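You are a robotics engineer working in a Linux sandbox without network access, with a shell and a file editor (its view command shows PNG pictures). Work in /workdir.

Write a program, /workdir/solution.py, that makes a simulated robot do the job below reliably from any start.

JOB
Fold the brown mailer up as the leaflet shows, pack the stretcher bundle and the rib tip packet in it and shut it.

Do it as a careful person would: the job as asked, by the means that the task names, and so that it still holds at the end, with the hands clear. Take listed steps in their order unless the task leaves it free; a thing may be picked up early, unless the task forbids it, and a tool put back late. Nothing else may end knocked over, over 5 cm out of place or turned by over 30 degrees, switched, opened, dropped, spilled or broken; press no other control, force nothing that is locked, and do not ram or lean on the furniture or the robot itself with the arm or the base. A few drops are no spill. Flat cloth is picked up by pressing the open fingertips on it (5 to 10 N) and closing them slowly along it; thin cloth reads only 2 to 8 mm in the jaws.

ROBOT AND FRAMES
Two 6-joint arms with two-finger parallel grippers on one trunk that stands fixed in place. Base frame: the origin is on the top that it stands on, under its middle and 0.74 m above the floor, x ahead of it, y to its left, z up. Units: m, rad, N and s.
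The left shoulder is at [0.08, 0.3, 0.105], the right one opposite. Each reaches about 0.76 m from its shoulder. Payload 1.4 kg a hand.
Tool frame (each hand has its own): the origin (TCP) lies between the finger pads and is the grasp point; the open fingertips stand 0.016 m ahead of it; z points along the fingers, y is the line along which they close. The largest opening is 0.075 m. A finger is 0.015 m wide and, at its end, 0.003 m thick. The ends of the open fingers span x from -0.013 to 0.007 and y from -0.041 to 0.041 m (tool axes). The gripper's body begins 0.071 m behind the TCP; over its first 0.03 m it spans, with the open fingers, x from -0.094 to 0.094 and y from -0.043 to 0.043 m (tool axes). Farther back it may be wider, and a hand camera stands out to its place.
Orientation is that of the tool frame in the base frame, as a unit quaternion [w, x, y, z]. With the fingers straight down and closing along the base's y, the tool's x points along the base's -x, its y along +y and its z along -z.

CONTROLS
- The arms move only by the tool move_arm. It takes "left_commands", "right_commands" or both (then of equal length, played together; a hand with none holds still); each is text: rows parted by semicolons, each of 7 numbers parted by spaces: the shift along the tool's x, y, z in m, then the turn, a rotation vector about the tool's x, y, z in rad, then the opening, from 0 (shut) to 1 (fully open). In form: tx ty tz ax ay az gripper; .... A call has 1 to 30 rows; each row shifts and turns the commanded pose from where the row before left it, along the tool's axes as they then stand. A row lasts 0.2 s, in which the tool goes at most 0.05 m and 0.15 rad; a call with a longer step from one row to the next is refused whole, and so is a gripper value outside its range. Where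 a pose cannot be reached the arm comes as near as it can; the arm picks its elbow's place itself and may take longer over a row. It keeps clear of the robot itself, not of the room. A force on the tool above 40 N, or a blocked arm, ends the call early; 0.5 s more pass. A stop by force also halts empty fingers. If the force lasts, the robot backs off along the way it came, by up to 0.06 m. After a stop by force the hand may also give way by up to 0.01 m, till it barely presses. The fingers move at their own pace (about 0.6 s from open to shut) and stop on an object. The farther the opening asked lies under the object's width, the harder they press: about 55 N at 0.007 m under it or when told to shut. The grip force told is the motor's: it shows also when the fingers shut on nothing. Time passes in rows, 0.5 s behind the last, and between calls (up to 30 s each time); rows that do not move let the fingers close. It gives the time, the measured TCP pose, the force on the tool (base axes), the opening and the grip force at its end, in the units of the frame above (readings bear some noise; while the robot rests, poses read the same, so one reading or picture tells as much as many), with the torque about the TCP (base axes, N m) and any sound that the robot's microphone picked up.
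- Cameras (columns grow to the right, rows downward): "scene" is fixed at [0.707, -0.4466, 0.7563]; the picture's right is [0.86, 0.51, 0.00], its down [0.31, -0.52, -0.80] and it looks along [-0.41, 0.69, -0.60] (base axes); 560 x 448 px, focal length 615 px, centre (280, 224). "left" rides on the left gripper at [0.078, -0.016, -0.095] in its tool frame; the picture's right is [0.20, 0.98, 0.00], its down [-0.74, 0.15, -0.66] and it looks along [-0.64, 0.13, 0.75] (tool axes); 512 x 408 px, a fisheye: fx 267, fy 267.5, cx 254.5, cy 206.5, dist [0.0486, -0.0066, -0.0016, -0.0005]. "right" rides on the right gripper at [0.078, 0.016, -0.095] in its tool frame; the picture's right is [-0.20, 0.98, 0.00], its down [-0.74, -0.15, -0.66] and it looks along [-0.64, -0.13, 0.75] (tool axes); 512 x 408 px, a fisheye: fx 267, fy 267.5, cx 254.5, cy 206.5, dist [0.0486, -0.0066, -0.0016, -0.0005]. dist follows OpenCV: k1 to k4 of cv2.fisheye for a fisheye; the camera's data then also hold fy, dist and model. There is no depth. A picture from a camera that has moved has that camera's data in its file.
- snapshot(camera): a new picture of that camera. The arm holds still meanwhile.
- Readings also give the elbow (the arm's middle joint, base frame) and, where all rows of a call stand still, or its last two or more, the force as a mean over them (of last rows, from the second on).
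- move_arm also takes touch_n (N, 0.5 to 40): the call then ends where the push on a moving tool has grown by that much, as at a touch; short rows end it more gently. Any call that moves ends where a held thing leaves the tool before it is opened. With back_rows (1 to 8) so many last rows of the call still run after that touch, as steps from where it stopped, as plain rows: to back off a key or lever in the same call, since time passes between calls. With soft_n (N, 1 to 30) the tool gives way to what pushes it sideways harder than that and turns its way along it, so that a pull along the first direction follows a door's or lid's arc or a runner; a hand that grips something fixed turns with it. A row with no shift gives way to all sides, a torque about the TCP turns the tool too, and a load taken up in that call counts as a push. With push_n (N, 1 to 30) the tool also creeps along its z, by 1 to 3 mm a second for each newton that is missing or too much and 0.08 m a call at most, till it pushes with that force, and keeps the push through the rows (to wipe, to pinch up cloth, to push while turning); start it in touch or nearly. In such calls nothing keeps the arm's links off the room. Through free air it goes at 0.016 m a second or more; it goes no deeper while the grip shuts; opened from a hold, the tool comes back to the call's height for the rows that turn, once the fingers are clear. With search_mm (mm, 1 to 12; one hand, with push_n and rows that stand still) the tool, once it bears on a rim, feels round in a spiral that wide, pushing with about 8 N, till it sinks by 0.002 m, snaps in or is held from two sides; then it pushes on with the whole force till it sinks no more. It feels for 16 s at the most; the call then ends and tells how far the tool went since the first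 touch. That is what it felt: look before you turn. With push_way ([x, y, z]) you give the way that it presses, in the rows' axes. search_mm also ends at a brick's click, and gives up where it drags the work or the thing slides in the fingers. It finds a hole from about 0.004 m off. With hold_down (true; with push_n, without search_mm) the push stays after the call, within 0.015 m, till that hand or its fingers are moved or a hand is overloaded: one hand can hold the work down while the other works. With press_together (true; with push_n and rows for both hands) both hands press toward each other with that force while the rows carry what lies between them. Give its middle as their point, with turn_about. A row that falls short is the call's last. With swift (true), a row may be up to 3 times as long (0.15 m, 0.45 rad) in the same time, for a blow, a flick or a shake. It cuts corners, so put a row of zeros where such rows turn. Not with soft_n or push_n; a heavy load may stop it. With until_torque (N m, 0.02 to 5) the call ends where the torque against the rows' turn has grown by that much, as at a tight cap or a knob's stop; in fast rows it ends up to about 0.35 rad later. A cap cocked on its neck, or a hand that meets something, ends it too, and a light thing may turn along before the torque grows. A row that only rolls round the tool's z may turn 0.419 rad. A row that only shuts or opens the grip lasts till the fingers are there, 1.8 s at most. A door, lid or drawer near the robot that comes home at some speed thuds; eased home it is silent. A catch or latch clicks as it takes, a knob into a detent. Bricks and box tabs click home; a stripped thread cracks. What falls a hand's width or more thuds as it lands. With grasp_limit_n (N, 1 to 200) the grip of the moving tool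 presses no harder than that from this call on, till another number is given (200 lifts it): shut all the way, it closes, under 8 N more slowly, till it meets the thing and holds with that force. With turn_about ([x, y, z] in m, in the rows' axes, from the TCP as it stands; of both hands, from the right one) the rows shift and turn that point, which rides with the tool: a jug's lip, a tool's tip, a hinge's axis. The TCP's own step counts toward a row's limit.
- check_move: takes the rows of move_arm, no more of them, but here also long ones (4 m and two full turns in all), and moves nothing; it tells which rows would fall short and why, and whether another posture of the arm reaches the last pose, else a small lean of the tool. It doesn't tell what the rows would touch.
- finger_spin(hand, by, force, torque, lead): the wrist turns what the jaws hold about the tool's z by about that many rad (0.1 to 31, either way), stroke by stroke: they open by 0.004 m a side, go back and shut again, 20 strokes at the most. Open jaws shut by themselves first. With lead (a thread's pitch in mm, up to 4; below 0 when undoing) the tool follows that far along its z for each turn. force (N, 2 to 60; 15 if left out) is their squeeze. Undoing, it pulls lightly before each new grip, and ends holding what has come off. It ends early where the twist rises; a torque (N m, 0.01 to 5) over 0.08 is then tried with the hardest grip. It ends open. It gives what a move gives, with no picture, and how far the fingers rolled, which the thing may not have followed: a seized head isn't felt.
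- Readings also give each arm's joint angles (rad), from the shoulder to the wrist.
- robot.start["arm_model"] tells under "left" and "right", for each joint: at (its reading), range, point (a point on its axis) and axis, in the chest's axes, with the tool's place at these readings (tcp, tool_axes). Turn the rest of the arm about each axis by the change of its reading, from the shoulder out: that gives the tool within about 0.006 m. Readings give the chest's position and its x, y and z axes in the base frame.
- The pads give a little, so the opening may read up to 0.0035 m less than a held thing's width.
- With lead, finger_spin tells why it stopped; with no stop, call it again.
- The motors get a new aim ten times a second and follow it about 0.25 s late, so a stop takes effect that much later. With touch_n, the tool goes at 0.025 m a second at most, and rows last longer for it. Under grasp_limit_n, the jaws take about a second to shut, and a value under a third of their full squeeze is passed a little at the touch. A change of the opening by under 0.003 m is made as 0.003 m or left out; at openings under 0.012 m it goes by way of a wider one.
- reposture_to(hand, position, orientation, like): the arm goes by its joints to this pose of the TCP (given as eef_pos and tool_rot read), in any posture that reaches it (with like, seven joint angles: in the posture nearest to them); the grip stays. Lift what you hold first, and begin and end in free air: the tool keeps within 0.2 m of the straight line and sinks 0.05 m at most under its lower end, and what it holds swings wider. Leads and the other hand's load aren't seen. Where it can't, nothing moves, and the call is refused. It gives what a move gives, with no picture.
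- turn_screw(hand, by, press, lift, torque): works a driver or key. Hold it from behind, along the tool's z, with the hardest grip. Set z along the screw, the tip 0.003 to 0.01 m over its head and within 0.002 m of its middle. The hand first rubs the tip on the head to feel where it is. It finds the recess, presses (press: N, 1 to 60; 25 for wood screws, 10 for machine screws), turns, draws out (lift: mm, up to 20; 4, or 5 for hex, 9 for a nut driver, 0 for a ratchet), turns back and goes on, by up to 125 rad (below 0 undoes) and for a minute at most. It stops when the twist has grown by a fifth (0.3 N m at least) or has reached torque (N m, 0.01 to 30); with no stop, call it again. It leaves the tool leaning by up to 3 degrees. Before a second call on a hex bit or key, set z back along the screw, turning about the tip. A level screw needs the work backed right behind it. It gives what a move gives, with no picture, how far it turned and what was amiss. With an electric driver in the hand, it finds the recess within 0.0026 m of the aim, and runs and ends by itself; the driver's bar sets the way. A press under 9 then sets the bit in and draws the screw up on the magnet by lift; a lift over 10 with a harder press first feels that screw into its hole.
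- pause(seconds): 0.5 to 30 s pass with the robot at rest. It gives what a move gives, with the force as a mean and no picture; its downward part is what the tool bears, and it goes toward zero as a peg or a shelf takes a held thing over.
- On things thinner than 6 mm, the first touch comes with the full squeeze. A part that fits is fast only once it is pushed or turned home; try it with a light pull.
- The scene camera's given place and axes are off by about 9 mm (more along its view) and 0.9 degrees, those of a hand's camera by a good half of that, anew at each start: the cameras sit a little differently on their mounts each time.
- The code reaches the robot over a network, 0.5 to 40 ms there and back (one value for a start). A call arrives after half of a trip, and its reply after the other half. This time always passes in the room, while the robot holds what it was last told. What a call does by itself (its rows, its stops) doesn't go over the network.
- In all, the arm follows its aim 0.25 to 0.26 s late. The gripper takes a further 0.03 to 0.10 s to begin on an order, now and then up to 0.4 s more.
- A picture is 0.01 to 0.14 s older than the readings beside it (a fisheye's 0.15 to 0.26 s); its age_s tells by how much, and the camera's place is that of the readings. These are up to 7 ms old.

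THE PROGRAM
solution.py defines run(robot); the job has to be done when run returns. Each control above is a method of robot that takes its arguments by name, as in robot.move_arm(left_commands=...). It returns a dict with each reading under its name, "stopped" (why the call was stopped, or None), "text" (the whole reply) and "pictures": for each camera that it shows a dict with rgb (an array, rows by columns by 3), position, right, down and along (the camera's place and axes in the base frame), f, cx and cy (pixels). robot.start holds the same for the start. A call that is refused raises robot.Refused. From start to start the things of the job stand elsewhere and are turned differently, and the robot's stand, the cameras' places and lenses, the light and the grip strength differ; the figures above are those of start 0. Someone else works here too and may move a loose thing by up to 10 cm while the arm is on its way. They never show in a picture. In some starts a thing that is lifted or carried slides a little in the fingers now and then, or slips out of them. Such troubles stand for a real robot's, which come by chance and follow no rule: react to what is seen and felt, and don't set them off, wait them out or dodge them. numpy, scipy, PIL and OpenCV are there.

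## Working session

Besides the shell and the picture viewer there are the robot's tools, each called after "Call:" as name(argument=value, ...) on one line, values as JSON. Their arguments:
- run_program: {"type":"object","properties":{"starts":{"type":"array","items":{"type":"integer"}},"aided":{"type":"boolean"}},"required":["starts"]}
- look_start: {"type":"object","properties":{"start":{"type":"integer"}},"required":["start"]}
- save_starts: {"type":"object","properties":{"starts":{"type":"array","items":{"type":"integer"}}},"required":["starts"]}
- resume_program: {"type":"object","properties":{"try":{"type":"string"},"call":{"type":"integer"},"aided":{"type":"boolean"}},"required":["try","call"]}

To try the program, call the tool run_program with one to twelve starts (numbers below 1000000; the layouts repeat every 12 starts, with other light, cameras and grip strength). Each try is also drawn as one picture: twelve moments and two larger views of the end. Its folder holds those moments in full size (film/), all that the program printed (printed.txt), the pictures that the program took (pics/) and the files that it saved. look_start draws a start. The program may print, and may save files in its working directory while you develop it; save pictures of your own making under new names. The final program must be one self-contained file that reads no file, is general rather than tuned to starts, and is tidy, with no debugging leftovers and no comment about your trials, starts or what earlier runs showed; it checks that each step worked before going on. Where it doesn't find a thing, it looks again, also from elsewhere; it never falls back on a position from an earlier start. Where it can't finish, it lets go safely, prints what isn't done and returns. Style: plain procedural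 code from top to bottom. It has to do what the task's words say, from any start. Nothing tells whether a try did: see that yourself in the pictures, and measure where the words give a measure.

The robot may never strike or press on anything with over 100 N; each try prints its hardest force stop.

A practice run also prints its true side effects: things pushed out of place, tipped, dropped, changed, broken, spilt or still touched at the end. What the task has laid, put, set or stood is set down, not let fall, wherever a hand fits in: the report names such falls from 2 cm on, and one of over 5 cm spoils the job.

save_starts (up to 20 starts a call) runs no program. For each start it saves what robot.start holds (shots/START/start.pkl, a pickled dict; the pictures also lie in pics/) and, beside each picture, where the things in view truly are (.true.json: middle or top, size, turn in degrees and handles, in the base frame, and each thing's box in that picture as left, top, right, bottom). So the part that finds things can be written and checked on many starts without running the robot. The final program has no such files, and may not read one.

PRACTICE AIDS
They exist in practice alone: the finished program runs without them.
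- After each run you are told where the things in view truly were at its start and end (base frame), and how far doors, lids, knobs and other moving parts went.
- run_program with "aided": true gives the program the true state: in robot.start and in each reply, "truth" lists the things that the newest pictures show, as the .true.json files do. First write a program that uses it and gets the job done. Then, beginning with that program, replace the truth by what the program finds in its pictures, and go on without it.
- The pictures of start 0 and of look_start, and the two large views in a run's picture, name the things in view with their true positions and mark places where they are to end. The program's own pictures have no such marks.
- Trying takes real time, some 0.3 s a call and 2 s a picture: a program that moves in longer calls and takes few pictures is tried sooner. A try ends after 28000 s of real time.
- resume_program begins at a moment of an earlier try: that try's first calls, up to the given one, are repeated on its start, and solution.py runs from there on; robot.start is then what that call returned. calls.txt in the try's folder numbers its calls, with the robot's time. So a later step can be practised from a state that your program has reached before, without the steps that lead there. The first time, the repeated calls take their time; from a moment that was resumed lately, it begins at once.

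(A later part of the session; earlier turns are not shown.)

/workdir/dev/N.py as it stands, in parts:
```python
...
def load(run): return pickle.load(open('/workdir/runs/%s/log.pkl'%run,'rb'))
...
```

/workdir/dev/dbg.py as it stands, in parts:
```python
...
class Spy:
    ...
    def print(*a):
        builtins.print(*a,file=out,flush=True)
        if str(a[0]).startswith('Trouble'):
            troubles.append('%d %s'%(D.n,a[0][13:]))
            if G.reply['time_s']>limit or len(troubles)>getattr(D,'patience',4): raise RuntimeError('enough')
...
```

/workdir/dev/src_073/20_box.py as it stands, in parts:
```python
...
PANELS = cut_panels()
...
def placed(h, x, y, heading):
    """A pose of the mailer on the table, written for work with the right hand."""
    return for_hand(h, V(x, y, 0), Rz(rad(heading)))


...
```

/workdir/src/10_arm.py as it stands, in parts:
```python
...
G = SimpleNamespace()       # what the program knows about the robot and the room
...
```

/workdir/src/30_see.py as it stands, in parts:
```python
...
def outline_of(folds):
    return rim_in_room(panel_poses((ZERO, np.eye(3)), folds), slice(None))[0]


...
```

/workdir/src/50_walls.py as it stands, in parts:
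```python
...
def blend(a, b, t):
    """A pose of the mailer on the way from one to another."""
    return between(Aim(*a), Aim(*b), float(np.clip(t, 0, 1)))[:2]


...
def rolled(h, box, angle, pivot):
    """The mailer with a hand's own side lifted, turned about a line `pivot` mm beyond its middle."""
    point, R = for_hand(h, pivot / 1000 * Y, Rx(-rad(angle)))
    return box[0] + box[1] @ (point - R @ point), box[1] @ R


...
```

```bash
cd /workdir; ls runs/076_start55/pics runs/076_start49/pics | head -50; cat dev/N.py
```

```text
runs/076_start49/pics:
000_left.json
000_left.png
000_right.json
000_right.png
000_scene.json
000_scene.png
003_scene.json
003_scene.png
008_left.json
008_left.png
013_left.json
013_left.png
017_left.json
017_left.png
021_left.json
021_left.png
025_left.json
025_left.png
029_left.json
029_left.png
037_right.json
037_right.png
041_right.json
041_right.png
045_right.json
045_right.png
049_right.json
049_right.png
052_right.json
052_right.png
056_right.json
056_right.png
059_scene.json
059_scene.png
060_scene.json
060_scene.png
061_scene.json
061_scene.png
063_left.json
063_left.png
066_right.json
066_right.png
070_left.json
070_left.png
073_right.json
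073_right.png
079_left.json
079_left.png
086_right.json
import glob,json,pickle
for _f in sorted(glob.glob('/workdir/src/[1-8]*.py'))+['/workdir/dev/dbg.py']: exec(compile(open(_f).read(),_f,'exec'))
def load(run): return pickle.load(open('/workdir/runs/%s/log.pkl'%run,'rb'))
G.goods={}
def restore(s):
    G.__dict__.update(s['state']); G.aim={h:Aim(*a) for h,a in G.aim.items()}; D.truth=s['truth']; n=s['name']
    if n=='scene': return view_of(s['camera'],G.scene)
    (p,R),(sh,t)=tool(n),G.mount[n]; return view_of(s['camera'],(p+R@sh,R@t))
def overlay(view,box,folds,scale=1,col=(255,0,255),im=None):
    if im is None: im=cv2.resize(view.camera['rgb'],None,fx=scale,fy=scale,interpolation=cv2.INTER_CUBIC)
    for k,(p,R) in panel_poses(box,folds).items():
        o=PANELS[k].outline; pts=np.vstack([np.linspace(a,b,12) for a,b in zip(o,np.roll(o,-1,0))])
        uv=(project(view,np.column_stack([pts,np.full(len(pts),CARD/2)])@R.T+p)+0.5)*scale-0.5
        for a,b in zip(uv[:-1],uv[1:]):
            if max(np.abs(a).max(),np.abs(b).max())<700*scale: cv2.line(im,tuple((a*16).astype(int)),tuple((b*16).astype(int)),col,1,cv2.LINE_AA,4)
    return im
def sheet(ims,cols,path='/workdir/pics/m.png',size=None):
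    H,W=size or ims[0].shape[:2]; ims=[cv2.resize(i,(W,H),interpolation=cv2.INTER_AREA) for i in ims]
    ims=ims+[ims[0]*0+255]*(-len(ims)%cols); cv2.imwrite(path,np.vstack([np.hstack(ims[i:i+cols]) for i in range(0,len(ims),cols)])[...,::-1])
```

```bash
cd /workdir; python3 - <<'E'
import cv2,numpy as np
ims=[cv2.imread(p) for p in ['runs/076_start55/pics/003_scene.png','runs/076_start49/pics/061_scene.png','runs/076_start49/pics/079_left.png','runs/076_start57/pics/003_scene.png']]
ims=[cv2.resize(i,(700,560),interpolation=cv2.INTER_CUBIC) for i in ims]
cv2.imwrite('pics/m.png',np.vstack([np.hstack(ims[:2]),np.hstack(ims[2:])]))
E
ls runs/076_start49/pics | tail -6
```

```text
073_right.json
073_right.png
079_left.json
079_left.png
086_right.json
086_right.png
```

View /workdir/pics/m.png

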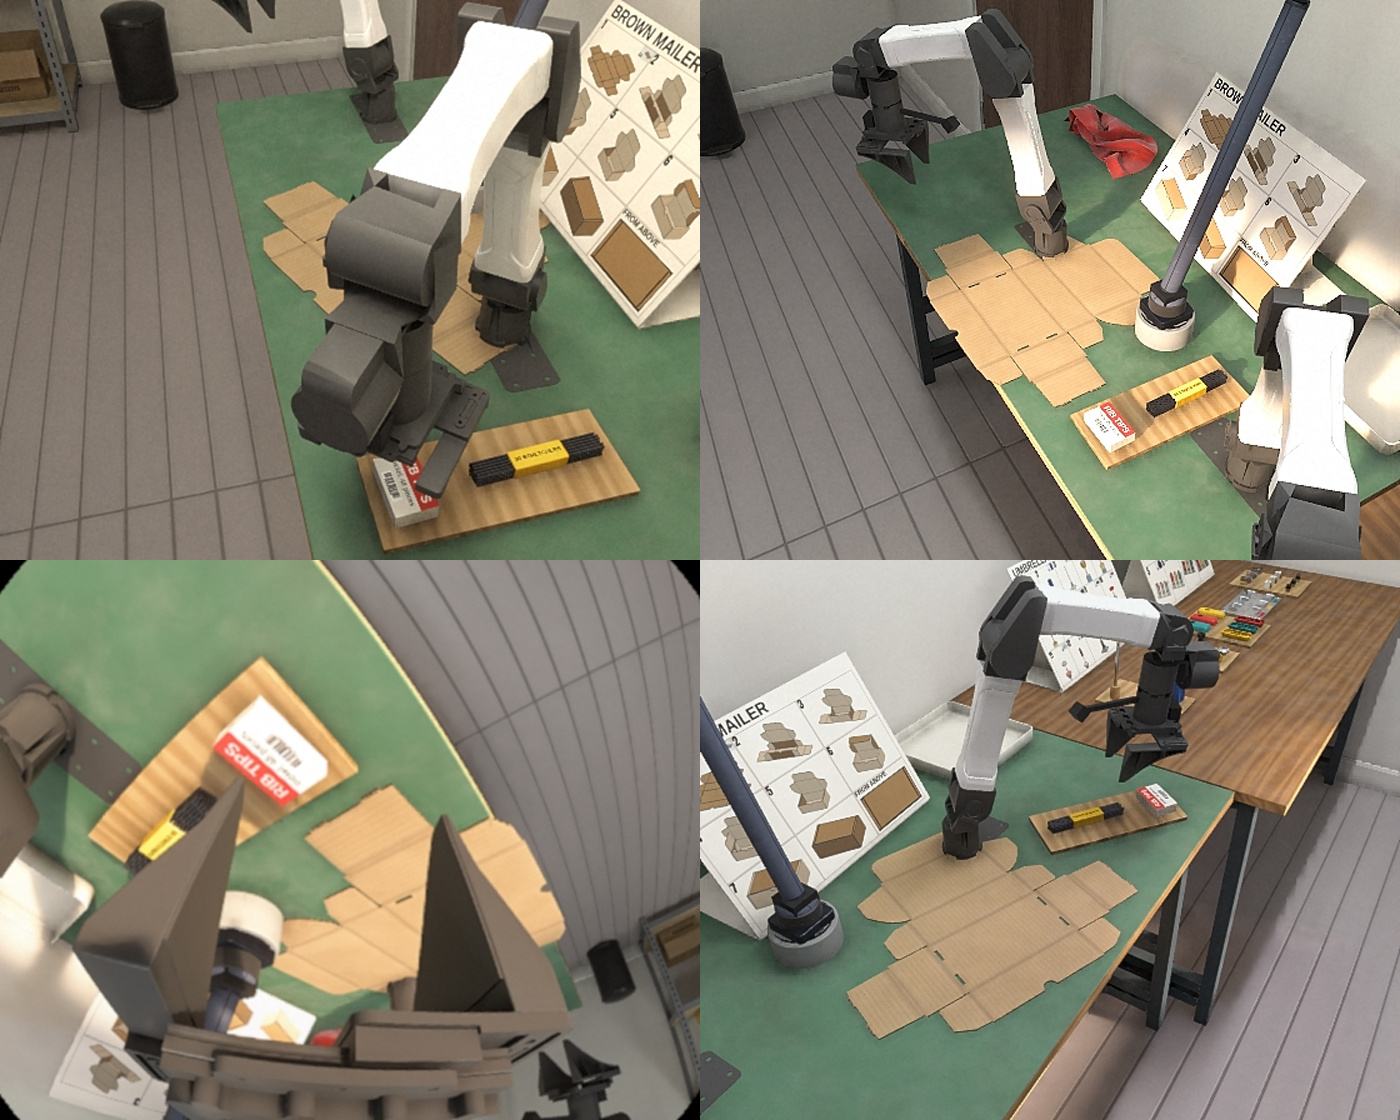

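Call:
save_starts(starts=[100,101,102,103,104,105,106,107,108,109,110,111,112,113,114,115,116,117,118,119])

```text
shots/100: start.pkl, pics/000_scene.true.json, pics/000_right.true.json, pics/000_left.true.json
shots/101: start.pkl, pics/000_scene.true.json, pics/000_right.true.json, pics/000_left.true.json
shots/102: start.pkl, pics/000_scene.true.json, pics/000_right.true.json, pics/000_left.true.json
shots/103: start.pkl, pics/000_scene.true.json, pics/000_right.true.json, pics/000_left.true.json
shots/104: start.pkl, pics/000_scene.true.json, pics/000_right.true.json, pics/000_left.true.json
shots/105: start.pkl, pics/000_scene.true.json, pics/000_right.true.json, pics/000_left.true.json
shots/106: start.pkl, pics/000_scene.true.json, pics/000_right.true.json, pics/000_left.true.json
shots/107: start.pkl, pics/000_scene.true.json, pics/000_right.true.json, pics/000_left.true.json
shots/108: start.pkl, pics/000_scene.true.json, pics/000_right.true.json, pics/000_left.true.json
shots/109: start.pkl, pics/000_scene.true.json, pics/000_right.true.json, pics/000_left.true.json
shots/110: start.pkl, pics/000_scene.true.json, pics/000_right.true.json, pics/000_left.true.json
shots/111: start.pkl, pics/000_scene.true.json, pics/000_right.true.json, pics/000_left.true.json
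shots/112: start.pkl, pics/000_scene.true.json, pics/000_right.true.json, pics/000_left.true.json
shots/113: start.pkl, pics/000_scene.true.json, pics/000_right.true.json, pics/000_left.true.json
shots/114: start.pkl, pics/000_scene.true.json, pics/000_right.true.json, pics/000_left.true.json
shots/115: start.pkl, pics/000_scene.true.json, pics/000_right.true.json, pics/000_left.true.json
shots/116: start.pkl, pics/000_scene.true.json, pics/000_right.true.json, pics/000_left.true.json
shots/117: start.pkl, pics/000_scene.true.json, pics/000_right.true.json, pics/000_left.true.json
shots/118: start.pkl, pics/000_scene.true.json, pics/000_right.true.json, pics/000_left.true.json
shots/119: start.pkl, pics/000_scene.true.json, pics/000_right.true.json, pics/000_left.true.json
```

Call:
save_starts(starts=[120,121,122,123,124,125,126,127,128,129,130,131,132,133,134,135,136,137,138,139])

```text
shots/120: start.pkl, pics/000_scene.true.json, pics/000_right.true.json, pics/000_left.true.json
shots/121: start.pkl, pics/000_scene.true.json, pics/000_right.true.json, pics/000_left.true.json
shots/122: start.pkl, pics/000_scene.true.json, pics/000_right.true.json, pics/000_left.true.json
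shots/123: start.pkl, pics/000_scene.true.json, pics/000_right.true.json, pics/000_left.true.json
shots/124: start.pkl, pics/000_scene.true.json, pics/000_right.true.json, pics/000_left.true.json
shots/125: start.pkl, pics/000_scene.true.json, pics/000_right.true.json, pics/000_left.true.json
shots/126: start.pkl, pics/000_scene.true.json, pics/000_right.true.json, pics/000_left.true.json
shots/127: start.pkl, pics/000_scene.true.json, pics/000_right.true.json, pics/000_left.true.json
shots/128: start.pkl, pics/000_scene.true.json, pics/000_right.true.json, pics/000_left.true.json
shots/129: start.pkl, pics/000_scene.true.json, pics/000_right.true.json, pics/000_left.true.json
shots/130: start.pkl, pics/000_scene.true.json, pics/000_right.true.json, pics/000_left.true.json
shots/131: start.pkl, pics/000_scene.true.json, pics/000_right.true.json, pics/000_left.true.json
shots/132: start.pkl, pics/000_scene.true.json, pics/000_right.true.json, pics/000_left.true.json
shots/133: start.pkl, pics/000_scene.true.json, pics/000_right.true.json, pics/000_left.true.json
shots/134: start.pkl, pics/000_scene.true.json, pics/000_right.true.json, pics/000_left.true.json
shots/135: start.pkl, pics/000_scene.true.json, pics/000_right.true.json, pics/000_left.true.json
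shots/136: start.pkl, pics/000_scene.true.json, pics/000_right.true.json, pics/000_left.true.json
shots/137: start.pkl, pics/000_scene.true.json, pics/000_right.true.json, pics/000_left.true.json
shots/138: start.pkl, pics/000_scene.true.json, pics/000_right.true.json, pics/000_left.true.json
shots/139: start.pkl, pics/000_scene.true.json, pics/000_right.true.json, pics/000_left.true.json
```

Call:
save_starts(starts=[48,49,50,51,52,53,54,55,56,57,58,59,140,141,142,143,145,147,151,154])

```text
shots/48: start.pkl, pics/000_scene.true.json, pics/000_right.true.json, pics/000_left.true.json
shots/49: start.pkl, pics/000_scene.true.json, pics/000_right.true.json, pics/000_left.true.json
shots/50: start.pkl, pics/000_scene.true.json, pics/000_right.true.json, pics/000_left.true.json
shots/51: start.pkl, pics/000_scene.true.json, pics/000_right.true.json, pics/000_left.true.json
shots/52: start.pkl, pics/000_scene.true.json, pics/000_right.true.json, pics/000_left.true.json
shots/53: start.pkl, pics/000_scene.true.json, pics/000_right.true.json, pics/000_left.true.json
shots/54: start.pkl, pics/000_scene.true.json, pics/000_right.true.json, pics/000_left.true.json
shots/55: start.pkl, pics/000_scene.true.json, pics/000_right.true.json, pics/000_left.true.json
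shots/56: start.pkl, pics/000_scene.true.json, pics/000_right.true.json, pics/000_left.true.json
shots/57: start.pkl, pics/000_scene.true.json, pics/000_right.true.json, pics/000_left.true.json
shots/58: start.pkl, pics/000_scene.true.json, pics/000_right.true.json, pics/000_left.true.json
shots/59: start.pkl, pics/000_scene.true.json, pics/000_right.true.json, pics/000_left.true.json
shots/140: start.pkl, pics/000_scene.true.json, pics/000_right.true.json, pics/000_left.true.json
shots/141: start.pkl, pics/000_scene.true.json, pics/000_right.true.json, pics/000_left.true.json
shots/142: start.pkl, pics/000_scene.true.json, pics/000_right.true.json, pics/000_left.true.json
shots/143: start.pkl, pics/000_scene.true.json, pics/000_right.true.json, pics/000_left.true.json
shots/145: start.pkl, pics/000_scene.true.json, pics/000_right.true.json, pics/000_left.true.json
shots/147: start.pkl, pics/000_scene.true.json, pics/000_right.true.json, pics/000_left.true.json
shots/151: start.pkl, pics/000_scene.true.json, pics/000_right.true.json, pics/000_left.true.json
shots/154: start.pkl, pics/000_scene.true.json, pics/000_right.true.json, pics/000_left.true.json
```

```bash
cd /workdir; python3 - <<'E'
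import glob,pickle,json,numpy as np
rows={}
for f in glob.glob('shots/*/start.pkl'):
    n=int(f.split('/')[1]); s=pickle.load(open(f,'rb')); c=s['pictures']['scene']
    T={t['name']:t for t in json.load(open('shots/%d/pics/000_scene.true.json'%n))} if 1 else 0
    m=T.get('brown mailer')
    rows.setdefault(n%12,[]).append((n,np.round(c['position'],2).tolist(),m and np.round(m['centre'][:2],3).tolist(),m and m['yaw'],[k[:3] for k in ('rib tip packet','stretcher bundle') if k in T]))
for l in range(12):
    print(l,' '.join('%d:%s%s'%(r[0],str(r[1]).replace(' ',''),'' if len(r[4])==2 else r[4]) for r in sorted(rows[l])), {str(r[2:4]) for r in rows[l]})
E
```

```text
Traceback (most recent call last):
  File "<stdin>", line 5, in <module>
TypeError: string indices must be integers, not 'str'
```

```bash
cd /workdir; python3 - <<'E'
import glob,pickle,json,numpy as np
rows={}
j=json.load(open('shots/55/pics/000_scene.true.json')); print(j.keys())
key=[k for k in j if isinstance(j[k],list)][0]
for f in glob.glob('shots/*/start.pkl'):
    n=int(f.split('/')[1]); s=pickle.load(open(f,'rb')); c=s['pictures']['scene']
    T={t['name']:t for t in json.load(open('shots/%d/pics/000_scene.true.json'%n))[key]}
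    m=T.get('brown mailer')
    rows.setdefault(n%12,[]).append((n,np.round(c['position'],2).tolist(),m and np.round(m['centre'][:2],3).tolist(),m and m['yaw'],[k[:3] for k in ('rib tip packet','stretcher bundle') if k in T]))
for l in range(12):
    print(l,' '.join('%d:%s%s'%(r[0],str(r[1]).replace(' ',''),'' if len(r[4])==2 else r[4]) for r in sorted(rows[l])), {str(r[2:4]) for r in rows[l]})
E
```

```text
dict_keys(['time_s', 'things'])
0 0:[0.71,-0.45,0.76] 24:[0.89,-0.61,1.01] 36:[1.08,-0.62,0.81] 48:[0.5,-0.36,0.94] 108:[0.64,-0.32,0.9] 120:[0.67,-0.41,0.82] 132:[0.73,-0.31,0.85] {'([0.257, 0.204], 52.0)'}
1 1:[0.77,0.75,0.85] 25:[0.73,0.75,0.9] 37:[0.75,0.72,0.9] 49:[0.62,0.75,0.96] 109:[1.02,0.9,1.15] 121:[0.41,0.42,0.87] 133:[0.77,-0.87,1.44] 145:[0.64,-0.94,1.45] {'([0.209, -0.174], 92.0)'}
2 2:[0.77,-0.49,1.14] 26:[0.6,0.85,0.75] 38:[0.53,-0.34,0.91] 50:[0.56,-0.27,0.95] 110:[0.78,-0.39,0.67] 122:[0.48,-0.38,0.91] 134:[0.5,-0.4,0.88] {'([0.21, 0.158], 59.0)'}
3 3:[0.45,-0.44,0.87] 27:[0.7,0.83,0.71] 39:[1.0,1.4,1.1] 51:[0.46,-0.49,0.81] 111:[0.61,-0.34,0.87] 123:[0.48,-0.38,0.91] 135:[0.48,-0.47,0.82] 147:[0.6,-0.74,1.02] {'([0.202, 0.228], 82.0)'}
4 4:[0.5,-0.37,0.9] 28:[0.47,0.92,0.72] 40:[0.74,-0.64,1.03] 52:[0.43,0.98,0.66] 100:[0.71,-0.37,0.76] 112:[0.44,-0.46,0.85] 124:[0.54,-0.33,0.91] 136:[0.68,-0.45,0.7] {'([0.231, 0.214], 75.0)'}
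5 5:[1.02,-0.58,0.83] 29:[0.56,0.96,0.68] 41:[0.58,-0.46,1.27]['rib'] 53:[0.5,0.95,0.75] 101:[0.45,-0.38,0.93]['rib'] 113:[0.56,1.17,1.03] 125:[0.56,-0.4,0.86] 137:[0.69,1.55,1.17] {'([0.166, 0.118], 87.0)'}
6 6:[0.53,-0.38,0.88] 30:[0.81,-0.33,0.69] 42:[0.76,-0.37,0.71] 54:[0.61,0.88,0.69] 102:[0.66,-0.59,1.13] 114:[0.52,-0.44,0.83] 126:[0.43,0.94,0.72] 138:[0.41,0.93,0.74] {'([0.213, 0.127], 96.0)'}
7 7:[0.4,0.92,0.63] 31:[0.65,-0.28,0.9] 43:[0.57,-0.37,0.88] 55:[0.4,0.91,0.65] 103:[0.45,-0.38,0.92] 115:[0.64,-0.37,0.84] 127:[0.42,0.86,0.72] 139:[0.54,-0.31,0.94] 151:[0.6,-0.47,0.79] {'([0.179, 0.129], 113.0)'}
8 8:[1.03,-0.63,0.83] 32:[0.44,-0.47,0.85] 56:[0.71,-0.3,0.86] 104:[0.54,-0.41,0.86] 116:[0.6,-0.42,0.83] 128:[0.53,-0.44,0.84] 140:[0.73,-0.47,0.68] {'([0.236, 0.198], 77.0)'}
9 9:[0.64,-0.44,0.83] 33:[0.41,-0.44,0.93] 57:[0.69,-0.44,0.79] 105:[0.48,-0.37,0.96] 117:[0.52,-0.36,0.95] 129:[0.7,-0.41,0.81] 141:[0.58,-0.65,1.17] {'([0.242, 0.159], 69.0)'}
10 10:[0.92,0.78,0.8] 34:[0.36,-0.64,0.85] 58:[0.41,0.56,0.82] 106:[0.51,0.41,0.9] 118:[0.84,1.04,1.25] 130:[0.7,0.84,0.92] 142:[0.82,0.76,0.92] 154:[0.82,0.79,0.89] {'([0.238, -0.134], 110.0)'}
11 11:[0.66,0.81,1.24] 35:[0.58,-0.62,1.14] 59:[0.71,-0.41,0.73] 107:[0.87,-0.59,0.99] 119:[0.58,-0.3,0.92] 131:[0.43,-0.5,0.82] 143:[0.55,-0.25,0.96] {'([0.242, 0.194], 78.0)'}
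```

```bash
cd /workdir; sed -n 1,32p runs/076_start57/log.txt | cut -c1-200; for s in 48 51 52 53 54 56 58 59; do echo "-- $s"; grep -E "^drag|before pinch|^edge|est err" runs/076_start$s/log.txt | awk '/before pinch/{n++; if(n>1) next} {print}' | cut -c1-140; done
```

```text
   est err mm [-17.6  -0.1   0. ] deg [0. 0. 1.]
edge 0.389 right [[0.1, 0.4, 4.4, -1.0, 2.8, 0.5], [1.6, 0.3, 1.3, 1.1, 1.8, -0.6]]
54 == start done t=118 box 224,159,0 th -21 |
   place [  0. -30.   0.] 0 -30
drag 0.134 29.1
57 pressed box 224,159,0 th -21 | | l tip [ -3 129  -2] err [-3 -3 -5] 1deg w0.0 | r tip [   1 -200    3] err [1 0 0] 0deg w0.0
   66 S 334/372 m0.01 moved 48 err [0 1 0] 0.8 
drag 0.101 38.9
69 pressed box 252,141,0 th -11 | | l tip [-83 -21  -5] err [ 2  9 -7] 2deg w0.0 | r tip [   2 -203    2] err [ 1 -3 -1] 1deg w0.0
   78 S 332/374 m0.01 moved 96 err [1 1 0] 0.9 
drag 0.096 41.0
81 pressed box 257,140,0 th -9 | | l tip [-84 -23  -5] err [ 1  7 -8] 3deg w0.0 | r tip [   3 -202    1] err [ 3 -2 -1] 1deg w0.0
   90 S 333/377 m0.01 moved 93 err [0 1 0] 0.7 
drag 0.093 41.8
93 pressed box 260,138,0 th -8 | | l tip [-75  75  -2] err [ 9  0 -5] 2deg w0.0 | r tip [   2 -202    1] err [ 2 -2 -2] 1deg w0.0
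   102 S 326/373 m0.01 moved 90 err [1 1 0] 1.5 
drag 0.09 42.7
105 pressed box 262,137,0 th -8 | | l tip [-77  77  -3] err [ 8  2 -6] 2deg w0.0 | r tip [   3 -203    1] err [ 2 -3 -2] 1deg w0.0
   114 S 328/374 m0.01 moved 90 err [1 2 0] 1.5 
drag 0.09 42.7
117 pressed box 262,137,0 th -8 | | l tip [-75  76  -3] err [10  2 -6] 2deg w0.0 | r tip [   2 -201    1] err [ 2  0 -2] 1deg w0.0
   126 S 327/371 m0.01 moved 89 err [1 2 0] 0.9 
drag 0.089 43.0
129 pressed box 263,136,0 th -7 | | l tip [-85  29  -1] err [ 0 -1 -4] 1deg w0.0 | r tip [   2 -205    0] err [ 2 -5 -3] 1deg w0.0
   138 S 329/375 m0.01 moved 90 err [1 1 0] 1.4 
drag 0.09 42.6
141 pressed box 262,136,0 th -8 | | l tip [-74  76  -2] err [11  1 -5] 2deg w0.0 | r tip [   4 -204    1] err [ 3 -4 -2] 1deg w0.0
   150 S 327/375 m0.01 moved 90 err [1 1 0] 1.4 
Trouble with the front wall: the blank could not be brought to the edge of the table.
150 FAILED box 262,136,0 th -8 | | l tip [-67 378 111] err [ 1  2 -5] 1deg w0.0 | r tip [  55 -655  113] err [ 4 -1 -2] 1deg w0.0
   153 S 334/376 m0.01 moved 0 err [1 1 0] 1.4 
   place [  0. -30.   0.] 0 -30
-- 48
   est err mm [-8.9  6.5  0. ] deg [0.  0.  1.6]
edge 0.398 right [[-1.2, -0.3, 1.5, 0.9, 0.5, -1.7], [1.5, -0.3, 0.9, -2.2, -0.9, 1.5]]
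drag 0.13 13.4
drag 0.016 3.8
drag 0.007 1.6
74 before pinch box 351,142,0 th -50 | | r tip [86 66  8] err [ 1 -1  7] 1deg w34.0
-- 51
   est err mm [-6.5 -0.2  0. ] deg [0.  0.  0.9]
edge 0.349 right [[-0.7, 0.3, 0.8, 0.7, -1.0, -0.4], [0.5, 0.7, 0.6, -0.3, 0.3, -1.9]]
drag 0.144 39.3
drag 0.095 26.2
drag 0.034 17.6
drag 0.013 6.3
drag 0.003 1.8
100 before pinch box 307,142,0 th -45 | | r tip [88 66  5] err [ 3 -2  4] 1deg w33.9
-- 52
   est err mm [-11.6   1.7   0. ] deg [0.  0.  0.9]
edge 0.343 right [[-0.8, -0.2, 1.3, 1.7, 0.1, 1.6], [0.7, 0.5, 0.7, 0.5, 0.5, -0.3]]
drag 0.113 31.8
drag 0.011 15.3
drag 0.002 3.2
76 before pinch box 302,142,0 th -43 | | r tip [87 66  6] err [ 2 -2  4] 1deg w34.0
-- 53
   est err mm [-11.8   3.    0. ] deg [0. 0. 0.]
edge 0.292 right [[-0.1, -0.1, 1.7, 1.1, 0.6, -3.1], [0.3, 0.5, 1.3, 0.6, -1.6, -1.6]]
drag 0.1 40.0
drag 0.018 22.4
drag 0.004 5.6
drag 0.001 1.3
88 before pinch box 253,138,0 th -42 | | r tip [86 66  7] err [ 1 -1  6] 1deg w34.0
-- 54
   est err mm [-0.8 -2.4  0. ] deg [ 0.  0. -1.]
edge 0.353 right [[1.5, 0.0, 0.7, -1.8, 0.6, -1.5], [-0.5, 0.5, 0.8, 1.0, 1.1, 0.4]]
drag 0.102 51.7
drag 0.041 21.7
drag 0.005 4.2
drag 0.0 1.0
88 before pinch box 312,142,0 th -45 | | r tip [86 64  6] err [ 1 -3  4] 1deg w33.9
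-- 56
   est err mm [-10.7   3.7   0. ] deg [0.  0.  1.5]
edge 0.398 right [[-2.1, 0.2, 0.8, 2.3, -1.0, 1.7], [3.6, 0.2, -0.3, -2.3, 3.1, -2.8]]
drag 0.147 38.3
drag 0.1 27.8
drag 0.038 11.7
drag 0.01 2.8
88 before pinch box 352,145,0 th -49 | | r tip [86 66  9] err [ 1 -2  7] 1deg w34.0
-- 58
   est err mm [ 8.7 -2.4  0. ] deg [0.  0.  0.2]
edge 0.363 left [[-0.7, 1.2, -0.7, -1.2, -1.7, 0.6], [0.7, 0.0, 0.3, -2.9, 1.5, -4.1]]
drag 0.077 27.2
drag 0.025 10.4
drag 0.004 2.3
76 before pinch box 322,-143,0 th 45 | | l tip [ 87 -65   7] err [2 2 5] 1deg w34.0
-- 59
   est err mm [-4.5  3.1  0. ] deg [0.  0.  0.8]
edge 0.353 right [[-0.1, -0.1, 0.5, 0.6, 2.1, 2.2], [1.1, 0.6, -0.2, -1.1, 0.4, -0.5]]
drag 0.095 35.4
drag 0.027 10.8
drag 0.007 2.8
77 before pinch box 307,144,0 th -45 | | r tip [86 65  8] err [ 2 -2  6] 1deg w34.0
```

```bash
cd /workdir; for s in 58 56 53; do echo "-- $s"; awk '/== 7 /{p=1} p' runs/076_start$s/log.txt | grep -v -E "^ +(File|return|~|\^)|Traceback|pickle" | cut -c1-210 | head -16; done; grep -h "tight route" runs/076_*/log.txt | sort | uniq -c | sort -k5 -n | head -30
```

```text
-- 58
220 == 7 the right side wall done t=547 box 263,-9,0 th -3 |fw=89? bw=89? l=-52? Lfe=90? Lbe=90 Low=90 Lwt=81 Liw=98 Llw=21 Rfe=90 Rbe=90 Row=90 Rwt=84 Riw=95
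   place [  0. -10.   0.] -5 -14
   222 R NOT FOUND 132/184 m0.22 129/185 m0.22 62/90 m0.17
   223 S 192/299 m0.05 moved 0 err [-2  1  0] -0.7 l+52 Llw-21
224 before pinch box 263,-9,0 th -3 | | r tip [ 57 -44  36] err [ 2 -1  4] 1deg w37.3
   227 S 192/217 m0.06 moved 5 err [0 1 0] 0.5 l+52 Llw-21
   231 S 293/315 m0.06 moved 0 err [0 1 0] 0.2 l+52 Llw-21
rib tip packet left (10, 0) -1 [ 0.3 -1.  -0.5]
235 down box 270,-6,0 th 10 | | l tip [ 37 165   9] err [ 2 -1  7] 1deg w75.0
 "solution.py", line 1826, in state

240 FAILED box 270,-6,0 th 10 |fw=90 bw=89 l=-52 Lfe=90 Lbe=90 Low=90 Lwt=81 Liw=98 Llw=21 Rfe=90? Rbe=90? Row=90 Rwt=84 Riw=95 | l tip [ 3 38 97] err [4 4 0] 1deg w43.7 | r tip [-121 -499  114] err [ 0  1 -1] 
-- 56
232 == 7 the left side wall done t=562 box 242,-35,0 th -3 |fw=89? bw=89? lt=-7? Lfe=90? Lbe=90? Low=90? Lwt=82? Liw=97? Rfe=90 Rbe=90 Row=90 Rwt=84 Riw=95
   place [0. 0. 0.] 0 0
   235 L 220/278 m0.02 moved 3 err [10 -2  0] 2.0  dq [-0.1  0.2  0.2 -0.1 -0.  -0.2]
236 before pinch box 242,-35,0 th -3 | | l tip [54 42 38] err [-1 -1  5] 1deg w37.2
   239 S 267/311 m0.02 moved 2 err [10  3  0] 1.8 
   243 S 355/409 m0.02 moved 0 err [10  3  0] 1.9 
rib tip packet left (20, 0) -1 [-6.7  5.  -0.5]
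247 down box 258,-4,0 th -17 |Liw=97 | l tip [-97 525  10] err [-2  0  8] 1deg w75.0
 "solution.py", line 1826, in state

253 FAILED box 258,-4,0 th -17 |fw=89 bw=89 lt=-7 Lfe=90 Lbe=90 Low=90 Lwt=82 Liw=97 Rfe=90? Rbe=90? Row=90? Rwt=84 Riw=95 | l tip [-5 53 93] err [-3  4  0] 1deg w43.7 | r tip [ 106 -507  114] err [ 0  0 -1] 0d
-- 53
232 == 7 the left side wall done t=566 box 200,-38,0 th -5 |fw=89? bw=89? Lfe=90? Lbe=90? Low=90? Lwt=82? Liw=97? Rfe=90 Rbe=90 Row=90 Rwt=84 Riw=95
   place [0. 0. 0.] 0 0
   235 L 186/255 m0.01 moved 3 err [2 1 0] 0.1  dq [-0.1  0.1  0.2 -0.2 -0.1 -0.3]
236 before pinch box 200,-38,0 th -5 | | l tip [59 43 36] err [4 0 4] 1deg w37.0
   239 S 160/201 m0.02 moved 5 err [0 4 0] 0.6 
   243 S 304/369 m0.01 moved 4 err [2 4 0] 0.3 
rib tip packet left (20, 0) -1 [-4.4 -0.3 -0.5]
247 down box 234,-5,0 th -15 | | l tip [-337  429   12] err [ 2  3 10] 1deg w75.0
 "solution.py", line 1826, in state

253 FAILED box 234,-5,0 th -15 |fw=89 bw=89 Lfe=90 Lbe=90 Low=90 Lwt=82 Liw=97 Rfe=90? Rbe=90? Row=90? Rwt=84 Riw=95 | l tip [ 1 52 91] err [ 3  3 -3] 1deg w43.7 | r tip [ 134 -500  114] err [ 0  0 -1] 1deg w33
      1    tight route left -10 [[113.0, 39.0], [20.0, 1.0]]
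      1    tight route right -9 [[113.0, 34.0], [20.0, 20.0]]
      1    tight route right -9 [[113.0, 35.0], [20.0, 20.0]]
      1    tight route right -9 [[113.0, 36.0], [20.0, 20.0]]
      1    tight route right -9 [[113.0, 39.0], [20.0, 19.0]]
      1    tight route right -9 [[113.0, 47.0], [20.0, 14.0]]
      1    tight route right -8 [[113.0, 43.0], [20.0, 23.0]]
      1    tight route right -8 [[113.0, 46.0], [20.0, 19.0]]
      1    tight route right -8 [[113.0, 49.0], [20.0, 20.0]]
```

View /workdir/runs/076_start58/film.png

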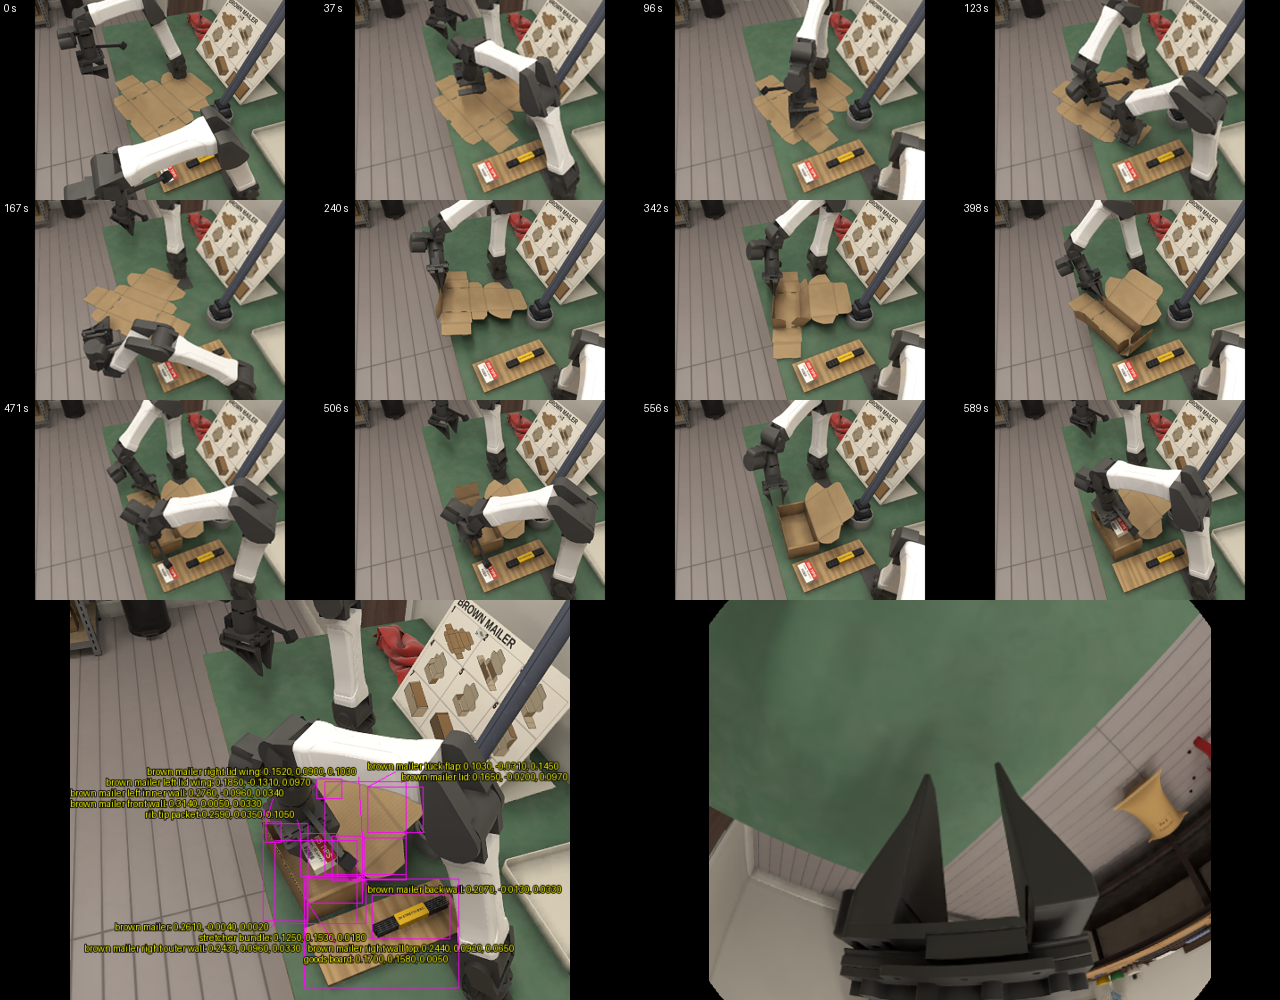

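```bash
cd /workdir; awk '/== 0 /{p=1} /== 3 /{p=0} p' runs/076_start58/log.txt | cut -c1-250; echo; for s in 48 50 51 52 53 54 56 59; do grep -E "^[0-9]+ (down|fold) " runs/076_start$s/log.txt | sed -n 2,3p | cut -c1-200; done
```

```text
85 == 0 the front wall done t=225 box 277,-141,0 th 0 |fw=88? Lfe=-14? Rfe=-14
   87 R 153/182 m0.01 moved 1 err [ 0 -1  0] 0.3  dq [-0.  -0.1 -0.1 -0.3  0.  -0.1]
88 before pinch box 277,-141,0 th 0 | | r tip [55  2 34] err [ 0 -3  3] 1deg w38.0
   place [  0. -10.   0.] 0 -10
   place [ 10. -40.   0.] 5 -91
90 raised box 306,-162,51 th -13 pitch -3 roll 16 |fw=85 Row=5 Rwt=2 Riw=2 | r tip [ 85 -40  86] err [-3 -3 -4] 2deg w2.3
   91 S 199/320 m0.00 moved 3 err [2 5 1] 0.8 
   tight route left -10 [[113.0, 39.0], [20.0, 1.0]]
   94 L 200/275 m0.02 moved 2 err [ 3  6 -1] 0.3  dq [ 0.1 -0.3 -0.4 -0.9 -0.1 -0.9]
95 before pinch box 306,-162,51 th -13 pitch -3 roll 16 | | l tip [-92 111  -2] err [-1  2 -3] 1deg w37.1
97 down box 302,-166,0 th -6 |fw=89 bw=50 l=-62 Lbe=-2 Llw=28 | l tip [-93  84 -43] err [ 4 11  2] 4deg w2.2 | r tip [ 51  -9 -15] err [ 4 -6  4] 2deg w2.3
103 fold box 318,-170,7 th 3 pitch 7 roll 0 |fw=88 bw=142 l=-65 Lbe=-9 Llw=21 | l tip [-16 109  34] err [ 6  1 15] 4deg w2.4
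   109 S 244/296 m0.07 moved 8 err [ 0 -2  0] -0.3 l+54 Llw-21
109 == 1 the back wall done t=294 box 300,-171,0 th -1 |fw=87 bw=70 l=-54 Lfe=-13? Lbe=-3? Llw=21? Rfe=-13
   place [  0. -50.   0.] -5 -51
   111 R 119/145 m0.17 moved 2 err [ 1 -1  0] 1.5 l+54 Llw-21 dq [-0.   0.  -0.  -0.4 -0.2 -0.4]
112 before pinch box 297,-172,0 th -3 |bw=68 | r tip [ 57 -47  36] err [ 2 -4  4] 1deg w37.3
   115 S 171/206 m0.06 moved 6 err [-2 -1  0] 0.3 l+56 Llw-21
   117 L 153/198 m0.19 moved 2 err [-1 -2  0] -0.0 l+56 Llw-21 dq [ 0.  -0.2 -0.1  0.   0.1  0. ]
118 at ear box 268,-140,0 th -15 |fw=91 | l tip [ 78 133  32] err [-1  2  4] 1deg w0.0
119 ear box 274,-139,0 th -17 |Lfe=172 | l tip [55 65 39] err [ 9  1 11] 3deg w0.0
   122 L 62/76 m0.05 moved 6 err [-3  3  0] -0.1 l+56 Llw-21 dq [ 0.2 -0.2 -0.1  0.1 -0.6  0.4]
123 at ear box 273,-140,0 th -17 |Lfe=91 | l tip [-87 138  25] err [-5  7  2] 1deg w0.0
124 ear box 268,-140,0 th -15 |bw=53 l=-49 Lbe=172 | l tip [-71  70  25] err [-18   3   1] 5deg w0.0
   127 S 201/241 m0.07 moved 5 err [ 0 -1  0] 0.1 l+49 Llw-21
127 == 2 the left ears done t=342 box 268,-140,0 th -15 |fw=91 bw=54 l=-49? Lfe=91 Lbe=89 Llw=21? Rfe=-13
   place [  0. -50.   0.] -5 -51
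   129 S 203/238 m0.07 moved 7 err [ 0 -1  0] 0.0 l+49 Llw-21
   131 L 168/201 m0.01 moved 2 err [-2 -2  0] -0.1 l+49 Llw-21 dq [-0.1 -0.2 -0.2 -0.2  0.2 -0.1]
132 rolled box 267,-144,37 th -16 pitch -0 roll 15 |fw=89 bw=56 Rbe=-3 Row=8 Rwt=4 Riw=4 | r tip [ 59 -58  57] err [ 3 -3 -2] 1deg w2.4
134 level box 262,-142,0 th -16 |Low=13 Lwt=7 Liw=6 | l tip [  7 198  16] err [ 1  1 -2] 1deg w0.0 | r tip [ 54 -49  35] err [-3 -8  3] 1deg w2.4
135 curl box 262,-142,0 th -16 |Lbe=95 Low=90 Lwt=58 Liw=13 | l tip [ 2 90 67] err [-3  6  3] 1deg w49.7
   138 S 196/225 m0.09 moved 5 err [-1 -2  0] 0.5 l+49 Llw-21

95 down box 292,129,0 th 6 |fw=90 bw=53 Rlw=2 | r tip [-106 -105  -63] err [-1  1  5] 1deg w2.2 | l tip [ 36 -17 -26] err [5 1 6] 2deg w2.6
101 fold box 291,128,5 th 7 pitch 3 roll 1 |fw=88 bw=144 Rbe=-13 Row=2 Rlw=-5 | r tip [ -12 -106   32] err [10  2 13] 5deg w2.7
144 down box 294,134,6 th 6 pitch 7 roll 1 |fw=96 bw=43 Rlw=2 | r tip [-102 -105  -55] err [ 4  2 15] 3deg w2.2 | l tip [ 37 -13 -26] err [6 7 7] 1deg w2.5
150 fold box 287,127,5 th 8 pitch 4 roll 1 |fw=88 bw=143 Rbe=-12 Rlw=-4 | r tip [ -10 -105   28] err [11  2  8] 5deg w2.4
121 down box 295,133,5 th 7 pitch 5 roll 1 |fw=94 bw=46 Low=2 Rlw=2 | r tip [-107 -107  -56] err [ 2  2 11] 3deg w2.2 | l tip [ 31 -16 -26] err [5 2 5] 1deg w2.6
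127 fold box 290,128,8 th 8 pitch 7 roll 1 |fw=88 bw=144 Rbe=-14 Rlw=-7 | r tip [ -16 -107   29] err [ 6  1 10] 4deg w2.2
97 down box 294,134,3 th 7 pitch 1 roll 1 |fw=91 bw=51 Rbe=2 Rlw=2 | r tip [-104 -106  -56] err [ 0  3 11] 3deg w2.3 | l tip [ 38 -19 -24] err [4 2 7] 2deg w2.6
103 fold box 292,132,6 th 8 pitch 6 roll 1 |fw=88 bw=143 Rbe=-13 Rlw=-6 | r tip [ -12 -103   31] err [10  5 12] 5deg w2.3
109 down box 280,135,9 th 10 pitch 10 roll 5 |fw=100 bw=42 Rbe=6 Row=4 Rlw=5 | r tip [-108 -113  -41] err [-2  3 23] 6deg w2.2 | l tip [ 26 -17 -24] err [2 3 1] 2deg w2.5
115 fold box 274,127,5 th 13 pitch 13 roll 3 |fw=88 bw=143 l=-2 Rbe=-16 Rlw=-10 | r tip [ -18 -105   28] err [4 3 8] 2deg w2.2
109 down box 298,135,2 th 8 |fw=92 bw=50 Lfe=-10 Rbe=2 Rlw=3 | r tip [-106 -107  -59] err [-1  1  8] 2deg w2.1 | l tip [ 39 -18 -25] err [8 1 5] 3deg w2.7
115 fold box 296,133,6 th 9 pitch 5 roll 1 |fw=88 bw=143 Rbe=-13 Rlw=-6 | r tip [ -14 -106   29] err [ 7  2 10] 4deg w2.4
109 down box 291,131,4 th 5 pitch 4 roll 0 |fw=94 bw=48 Rlw=2 | r tip [-110 -106  -62] err [1 1 7] 1deg w2.1 | l tip [ 28 -20 -27] err [2 1 5] 2deg w2.5
115 fold box 291,131,6 th 7 pitch 5 roll 1 |fw=88 bw=143 lt=-6 Rbe=-12 Row=2 Rlw=-7 | r tip [ -14 -106   29] err [ 8  2 10] 5deg w2.2
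98 down box 291,131,3 th 7 pitch 2 roll 1 |fw=91 bw=50 | r tip [-107 -106  -62] err [0 0 6] 1deg w2.2 | l tip [ 33 -14 -25] err [4 4 6] 1deg w2.5
104 fold box 292,128,5 th 6 pitch 5 roll 1 |fw=88 bw=143 Rbe=-12 Rlw=-6 | r tip [ -16 -108   31] err [ 6  0 12] 4deg w2.5
```

```bash
cd /workdir; cat dev/dry.py; cat > /tmp/a.py <<'E'
import sys; sys.path.insert(0,'/workdir/dev')
from N import *
G.folds=dict.fromkeys(PANELS,0); G.folds['front']=88
def path(raised,home):
    out=[]
    for t in np.linspace(0,1,11):
        box=blend(rolled('right',placed('right',*raised),22,141),placed('right',*home),t)
        P=box[0]+outline_of({**G.folds,'back':55*t})@box[1].T
        d=cdist(P[:,:2],[(0,0),(0.06,0.3)]); k=d[:,1].argmin(); hi=P[:,2]>0.03
        out.append('%d@%d/%d'%(1000*d[k,1],1000*P[k,2],1000*d[hi,0].min()))
    print(raised,home,' '.join(out))
path((.315,.135,12),(.29,.125,8)); path((.315,.145,12),(.30,.165,3)); path((.315,.135,12),(.28,.125,8));path((.325,.135,15),(.32,.165,3));path((.325,.13,15),(.32,.165,8))
E
python3 /tmp/a.py
```

```text
"""dry run of the steps on each layout: reach, arm-arm gap, gap to the goods board"""
import sys
from N import *
import N
LAY={0:(.39,.257,.204,52,(.125,.55,-177),(.268,.552,94)),1:(.295,.209,-.174,92,(.059,.146,-179),(.202,.144,92)),2:(.34,.21,.158,59,(.123,.602,104),(.154,.462,15)),
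3:(.35,.202,.228,82,(.144,.534,-124),(.228,.649,147)),4:(.373,.231,.214,75,(.092,.596,126),(.172,.478,37)),5:(.308,.166,.118,87,(.071,.634,77),(.034,.496,-12)),
6:(.358,.213,.127,96,(.155,.599,43),(.048,.504,-46)),7:(.358,.179,.129,113,(.109,.504,-178),(.252,.505,93)),8:(.423,.236,.198,77,(.196,.577,160),(.329,.523,71)),
9:(.388,.242,.159,69,(.211,.468,-124),(.296,.584,147)),10:(.345,.238,-.134,110,(.125,.153,-172),(.267,.168,99)),11:(.338,.242,.194,78,(.154,.603,115),(.21,.471,26))}
REC=[]
def play(tracks,**o):
    for aims in zip(*tracks.values()):
        for h,a in zip(tracks,aims):
            G.aim[h]=a._replace(grip=None); G.grip[h]=G.grip[h] if a.grip is None else a.grip
        REC.append((D.tag,sys._getframe(1).f_code.co_name if sys._getframe(1).f_code.co_name not in('move',) else sys._getframe(3).f_code.co_name,tuple(tracks),dict(G.aim),dict(G.grip),G.box,dict(G.folds)))
    G.heard+='click'
    return True
def swing(h,aim,load=0): play({h:[aim]})
N.play=play; N.swing=swing; N.tool=lambda h:G.aim[h][:2]; N.width=lambda h:0.075*G.grip[h]; N.observe=lambda *a,**k:None; N.look=lambda n:None; N.sight=N.check_pinch=N.search_good=N.find_mailer=lambda *a,**k:None; N.follow=lambda h,aims,*a:N.go(h,*aims) or True; G.robot=SimpleNamespace(pause=lambda **k:None); N.drag_to_edge=lambda:setattr(G,'box',N.edge_place()); N.st=lambda *a:None; N.print=lambda *a,**k:PL.append('%s %d,%d,%d:%d'%(D.tag[4:],*a[1][:2],a[2],a[3])) if 'place' in a[0] and (a[3] or a[2]) else None; PL=[]
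def board(k):
    b,p=LAY[k][4:]; B=Rz(rad(b[2])); c=V(b[0],b[1],0)-0.045*B[:,0]-V(0.01,0,0); return c,B
def setup(k):
    e,x,y,yaw,b,p=LAY[k]; G.edge=e-0.012; G.box=(V(x-0.01,y,0),Rz(rad(yaw-90))); G.folds=dict.fromkeys(PANELS,0); G.holder=None; PL.clear(); G.first='right' if y>0 else 'left'; G.heard=''
    G.offset={h:np.zeros(6) for h in SIDE}; G.aim={h:parked(h) for h in SIDE}; G.grip={h:1.0 for h in SIDE}
    G.goods={'rib tip packet':(V(p[0]-.01,p[1],.019),Rz(rad(p[2]+90))),'stretcher bundle':(V(b[0]-.01,b[1],.018),Rz(rad(b[2])))}; find_goods()
    REC.clear()
def board_balls(k,goods):
    c,B=board(k); g=np.stack(np.meshgrid(np.linspace(-.13,.13,27),np.linspace(-.05,.05,11),0.004),-1).reshape(-1,3)
    out=[np.column_stack([c+g@B.T,np.full(len(g),.005)])]
    for n,(p,R) in goods.items():
        s=GOODS[n].size; g=np.stack(np.meshgrid(np.linspace(-s[0]/2+.005,s[0]/2-.005,14),np.linspace(-s[1]/2+.005,s[1]/2-.005,4),.004),-1).reshape(-1,3)
        out.append(np.column_stack([p+g@R.T,np.full(len(g),.005)]))
    return np.vstack(out)
def run_layout(k,steps=None,detail=False):
    setup(k); goods=dict(G.goods)
    tags=[]
    for n,step,args,_ in N.steps():
        D.tag=n; tags.append(n)
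        if step is N.pack:
            name=args[0]; g=OTHER[G.first]
            set_down_at(g, find_place(lid_place(G.first, -15), [(g, holding(g))]))
            h,pose,hold,way=best_grip(name)
            for a in (gripping(pose,*hold,.6),gripping(packed_pose(name,way),*hold)): play({h:[shifted(a,0.085*Z),a]})
            swing(h,parked(h)); del G.goods[name]; continue
        try: step(*args)
        except Failed as e: print('fail',n,e)
    out={}
    for tag,fn,hands,aims,grips,box,folds in REC:
        o=out.setdefault(tag,[(9,''),(9,''),(9,''),9]); G.box,G.folds=box,folds
        packed=tags.index(tag)>=8
        bb=board_balls(k,{} if packed else goods)
        for h in hands:
            o[0]=min(o[0],(room(h,aims[h]),h[0]+':'+fn))
            if tag[4:] not in GOODS:
                e=G.edge; G.edge=-9; o[2]=min(o[2],(clearance(h,ik(h,aims[h].p,aims[h].R),grips[h],bb),h[0]+':'+fn)); G.edge=e
        o[1]=min(o[1],(apart(aims['left'],aims['right']),fn))
        P=panel_poses(box,folds); pts=rim_in_room(P,slice(None))[0]
        if not detail or 1: o[3]=min(o[3],(cdist(pts[::3],bb[:,:3]).min()-0.0065))
    return out
if __name__=='__main__':
    for k in map(int,sys.argv[2:]):
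        lim=float(sys.argv[1]); s=''
        for tag,o in run_layout(k).items():
            t=' '.join('%s %.0f(%s)'%(n,1000*v[0],v[1]) for n,v in zip(('room','apart','hand-board'),o[:3]) if 1000*v[0]<lim*(1 if n=='room' else 0.6))+(' box-board %.0f'%(1000*o[3]) if 1000*o[3]<lim*.6 else '')
            if t: s+='\n   '+tag+': '+t
        print('layout',k,'edge',LAY[k][0],s,'\n   places:',PL)
(0.315, 0.135, 12) (0.29, 0.125, 8) 71@0/58 65@12/57 60@25/59 57@38/62 56@51/66 57@63/72 60@76/79 65@87/87 72@100/97 80@108/108 90@117/121
(0.315, 0.145, 12) (0.3, 0.165, 3) 63@0/62 53@12/65 47@25/71 43@38/78 43@51/86 46@64/95 53@78/103 61@91/112 64@153/122 71@166/133 83@177/144
(0.315, 0.135, 12) (0.28, 0.125, 8) 71@0/58 64@12/56 59@25/57 55@38/59 54@51/63 54@63/68 56@76/73 60@87/81 66@98/89 73@108/100 82@117/112
(0.325, 0.135, 15) (0.32, 0.165, 3) 84@0/68 73@11/69 64@24/74 59@38/80 57@51/89 60@64/100 67@76/111 73@138/122 76@152/135 85@166/148 98@180/162
(0.325, 0.13, 15) (0.32, 0.165, 8) 88@0/67 78@12/68 70@24/72 64@37/78 61@52/87 61@65/96 65@77/107 72@89/120 81@100/133 92@110/147 105@177/163
```

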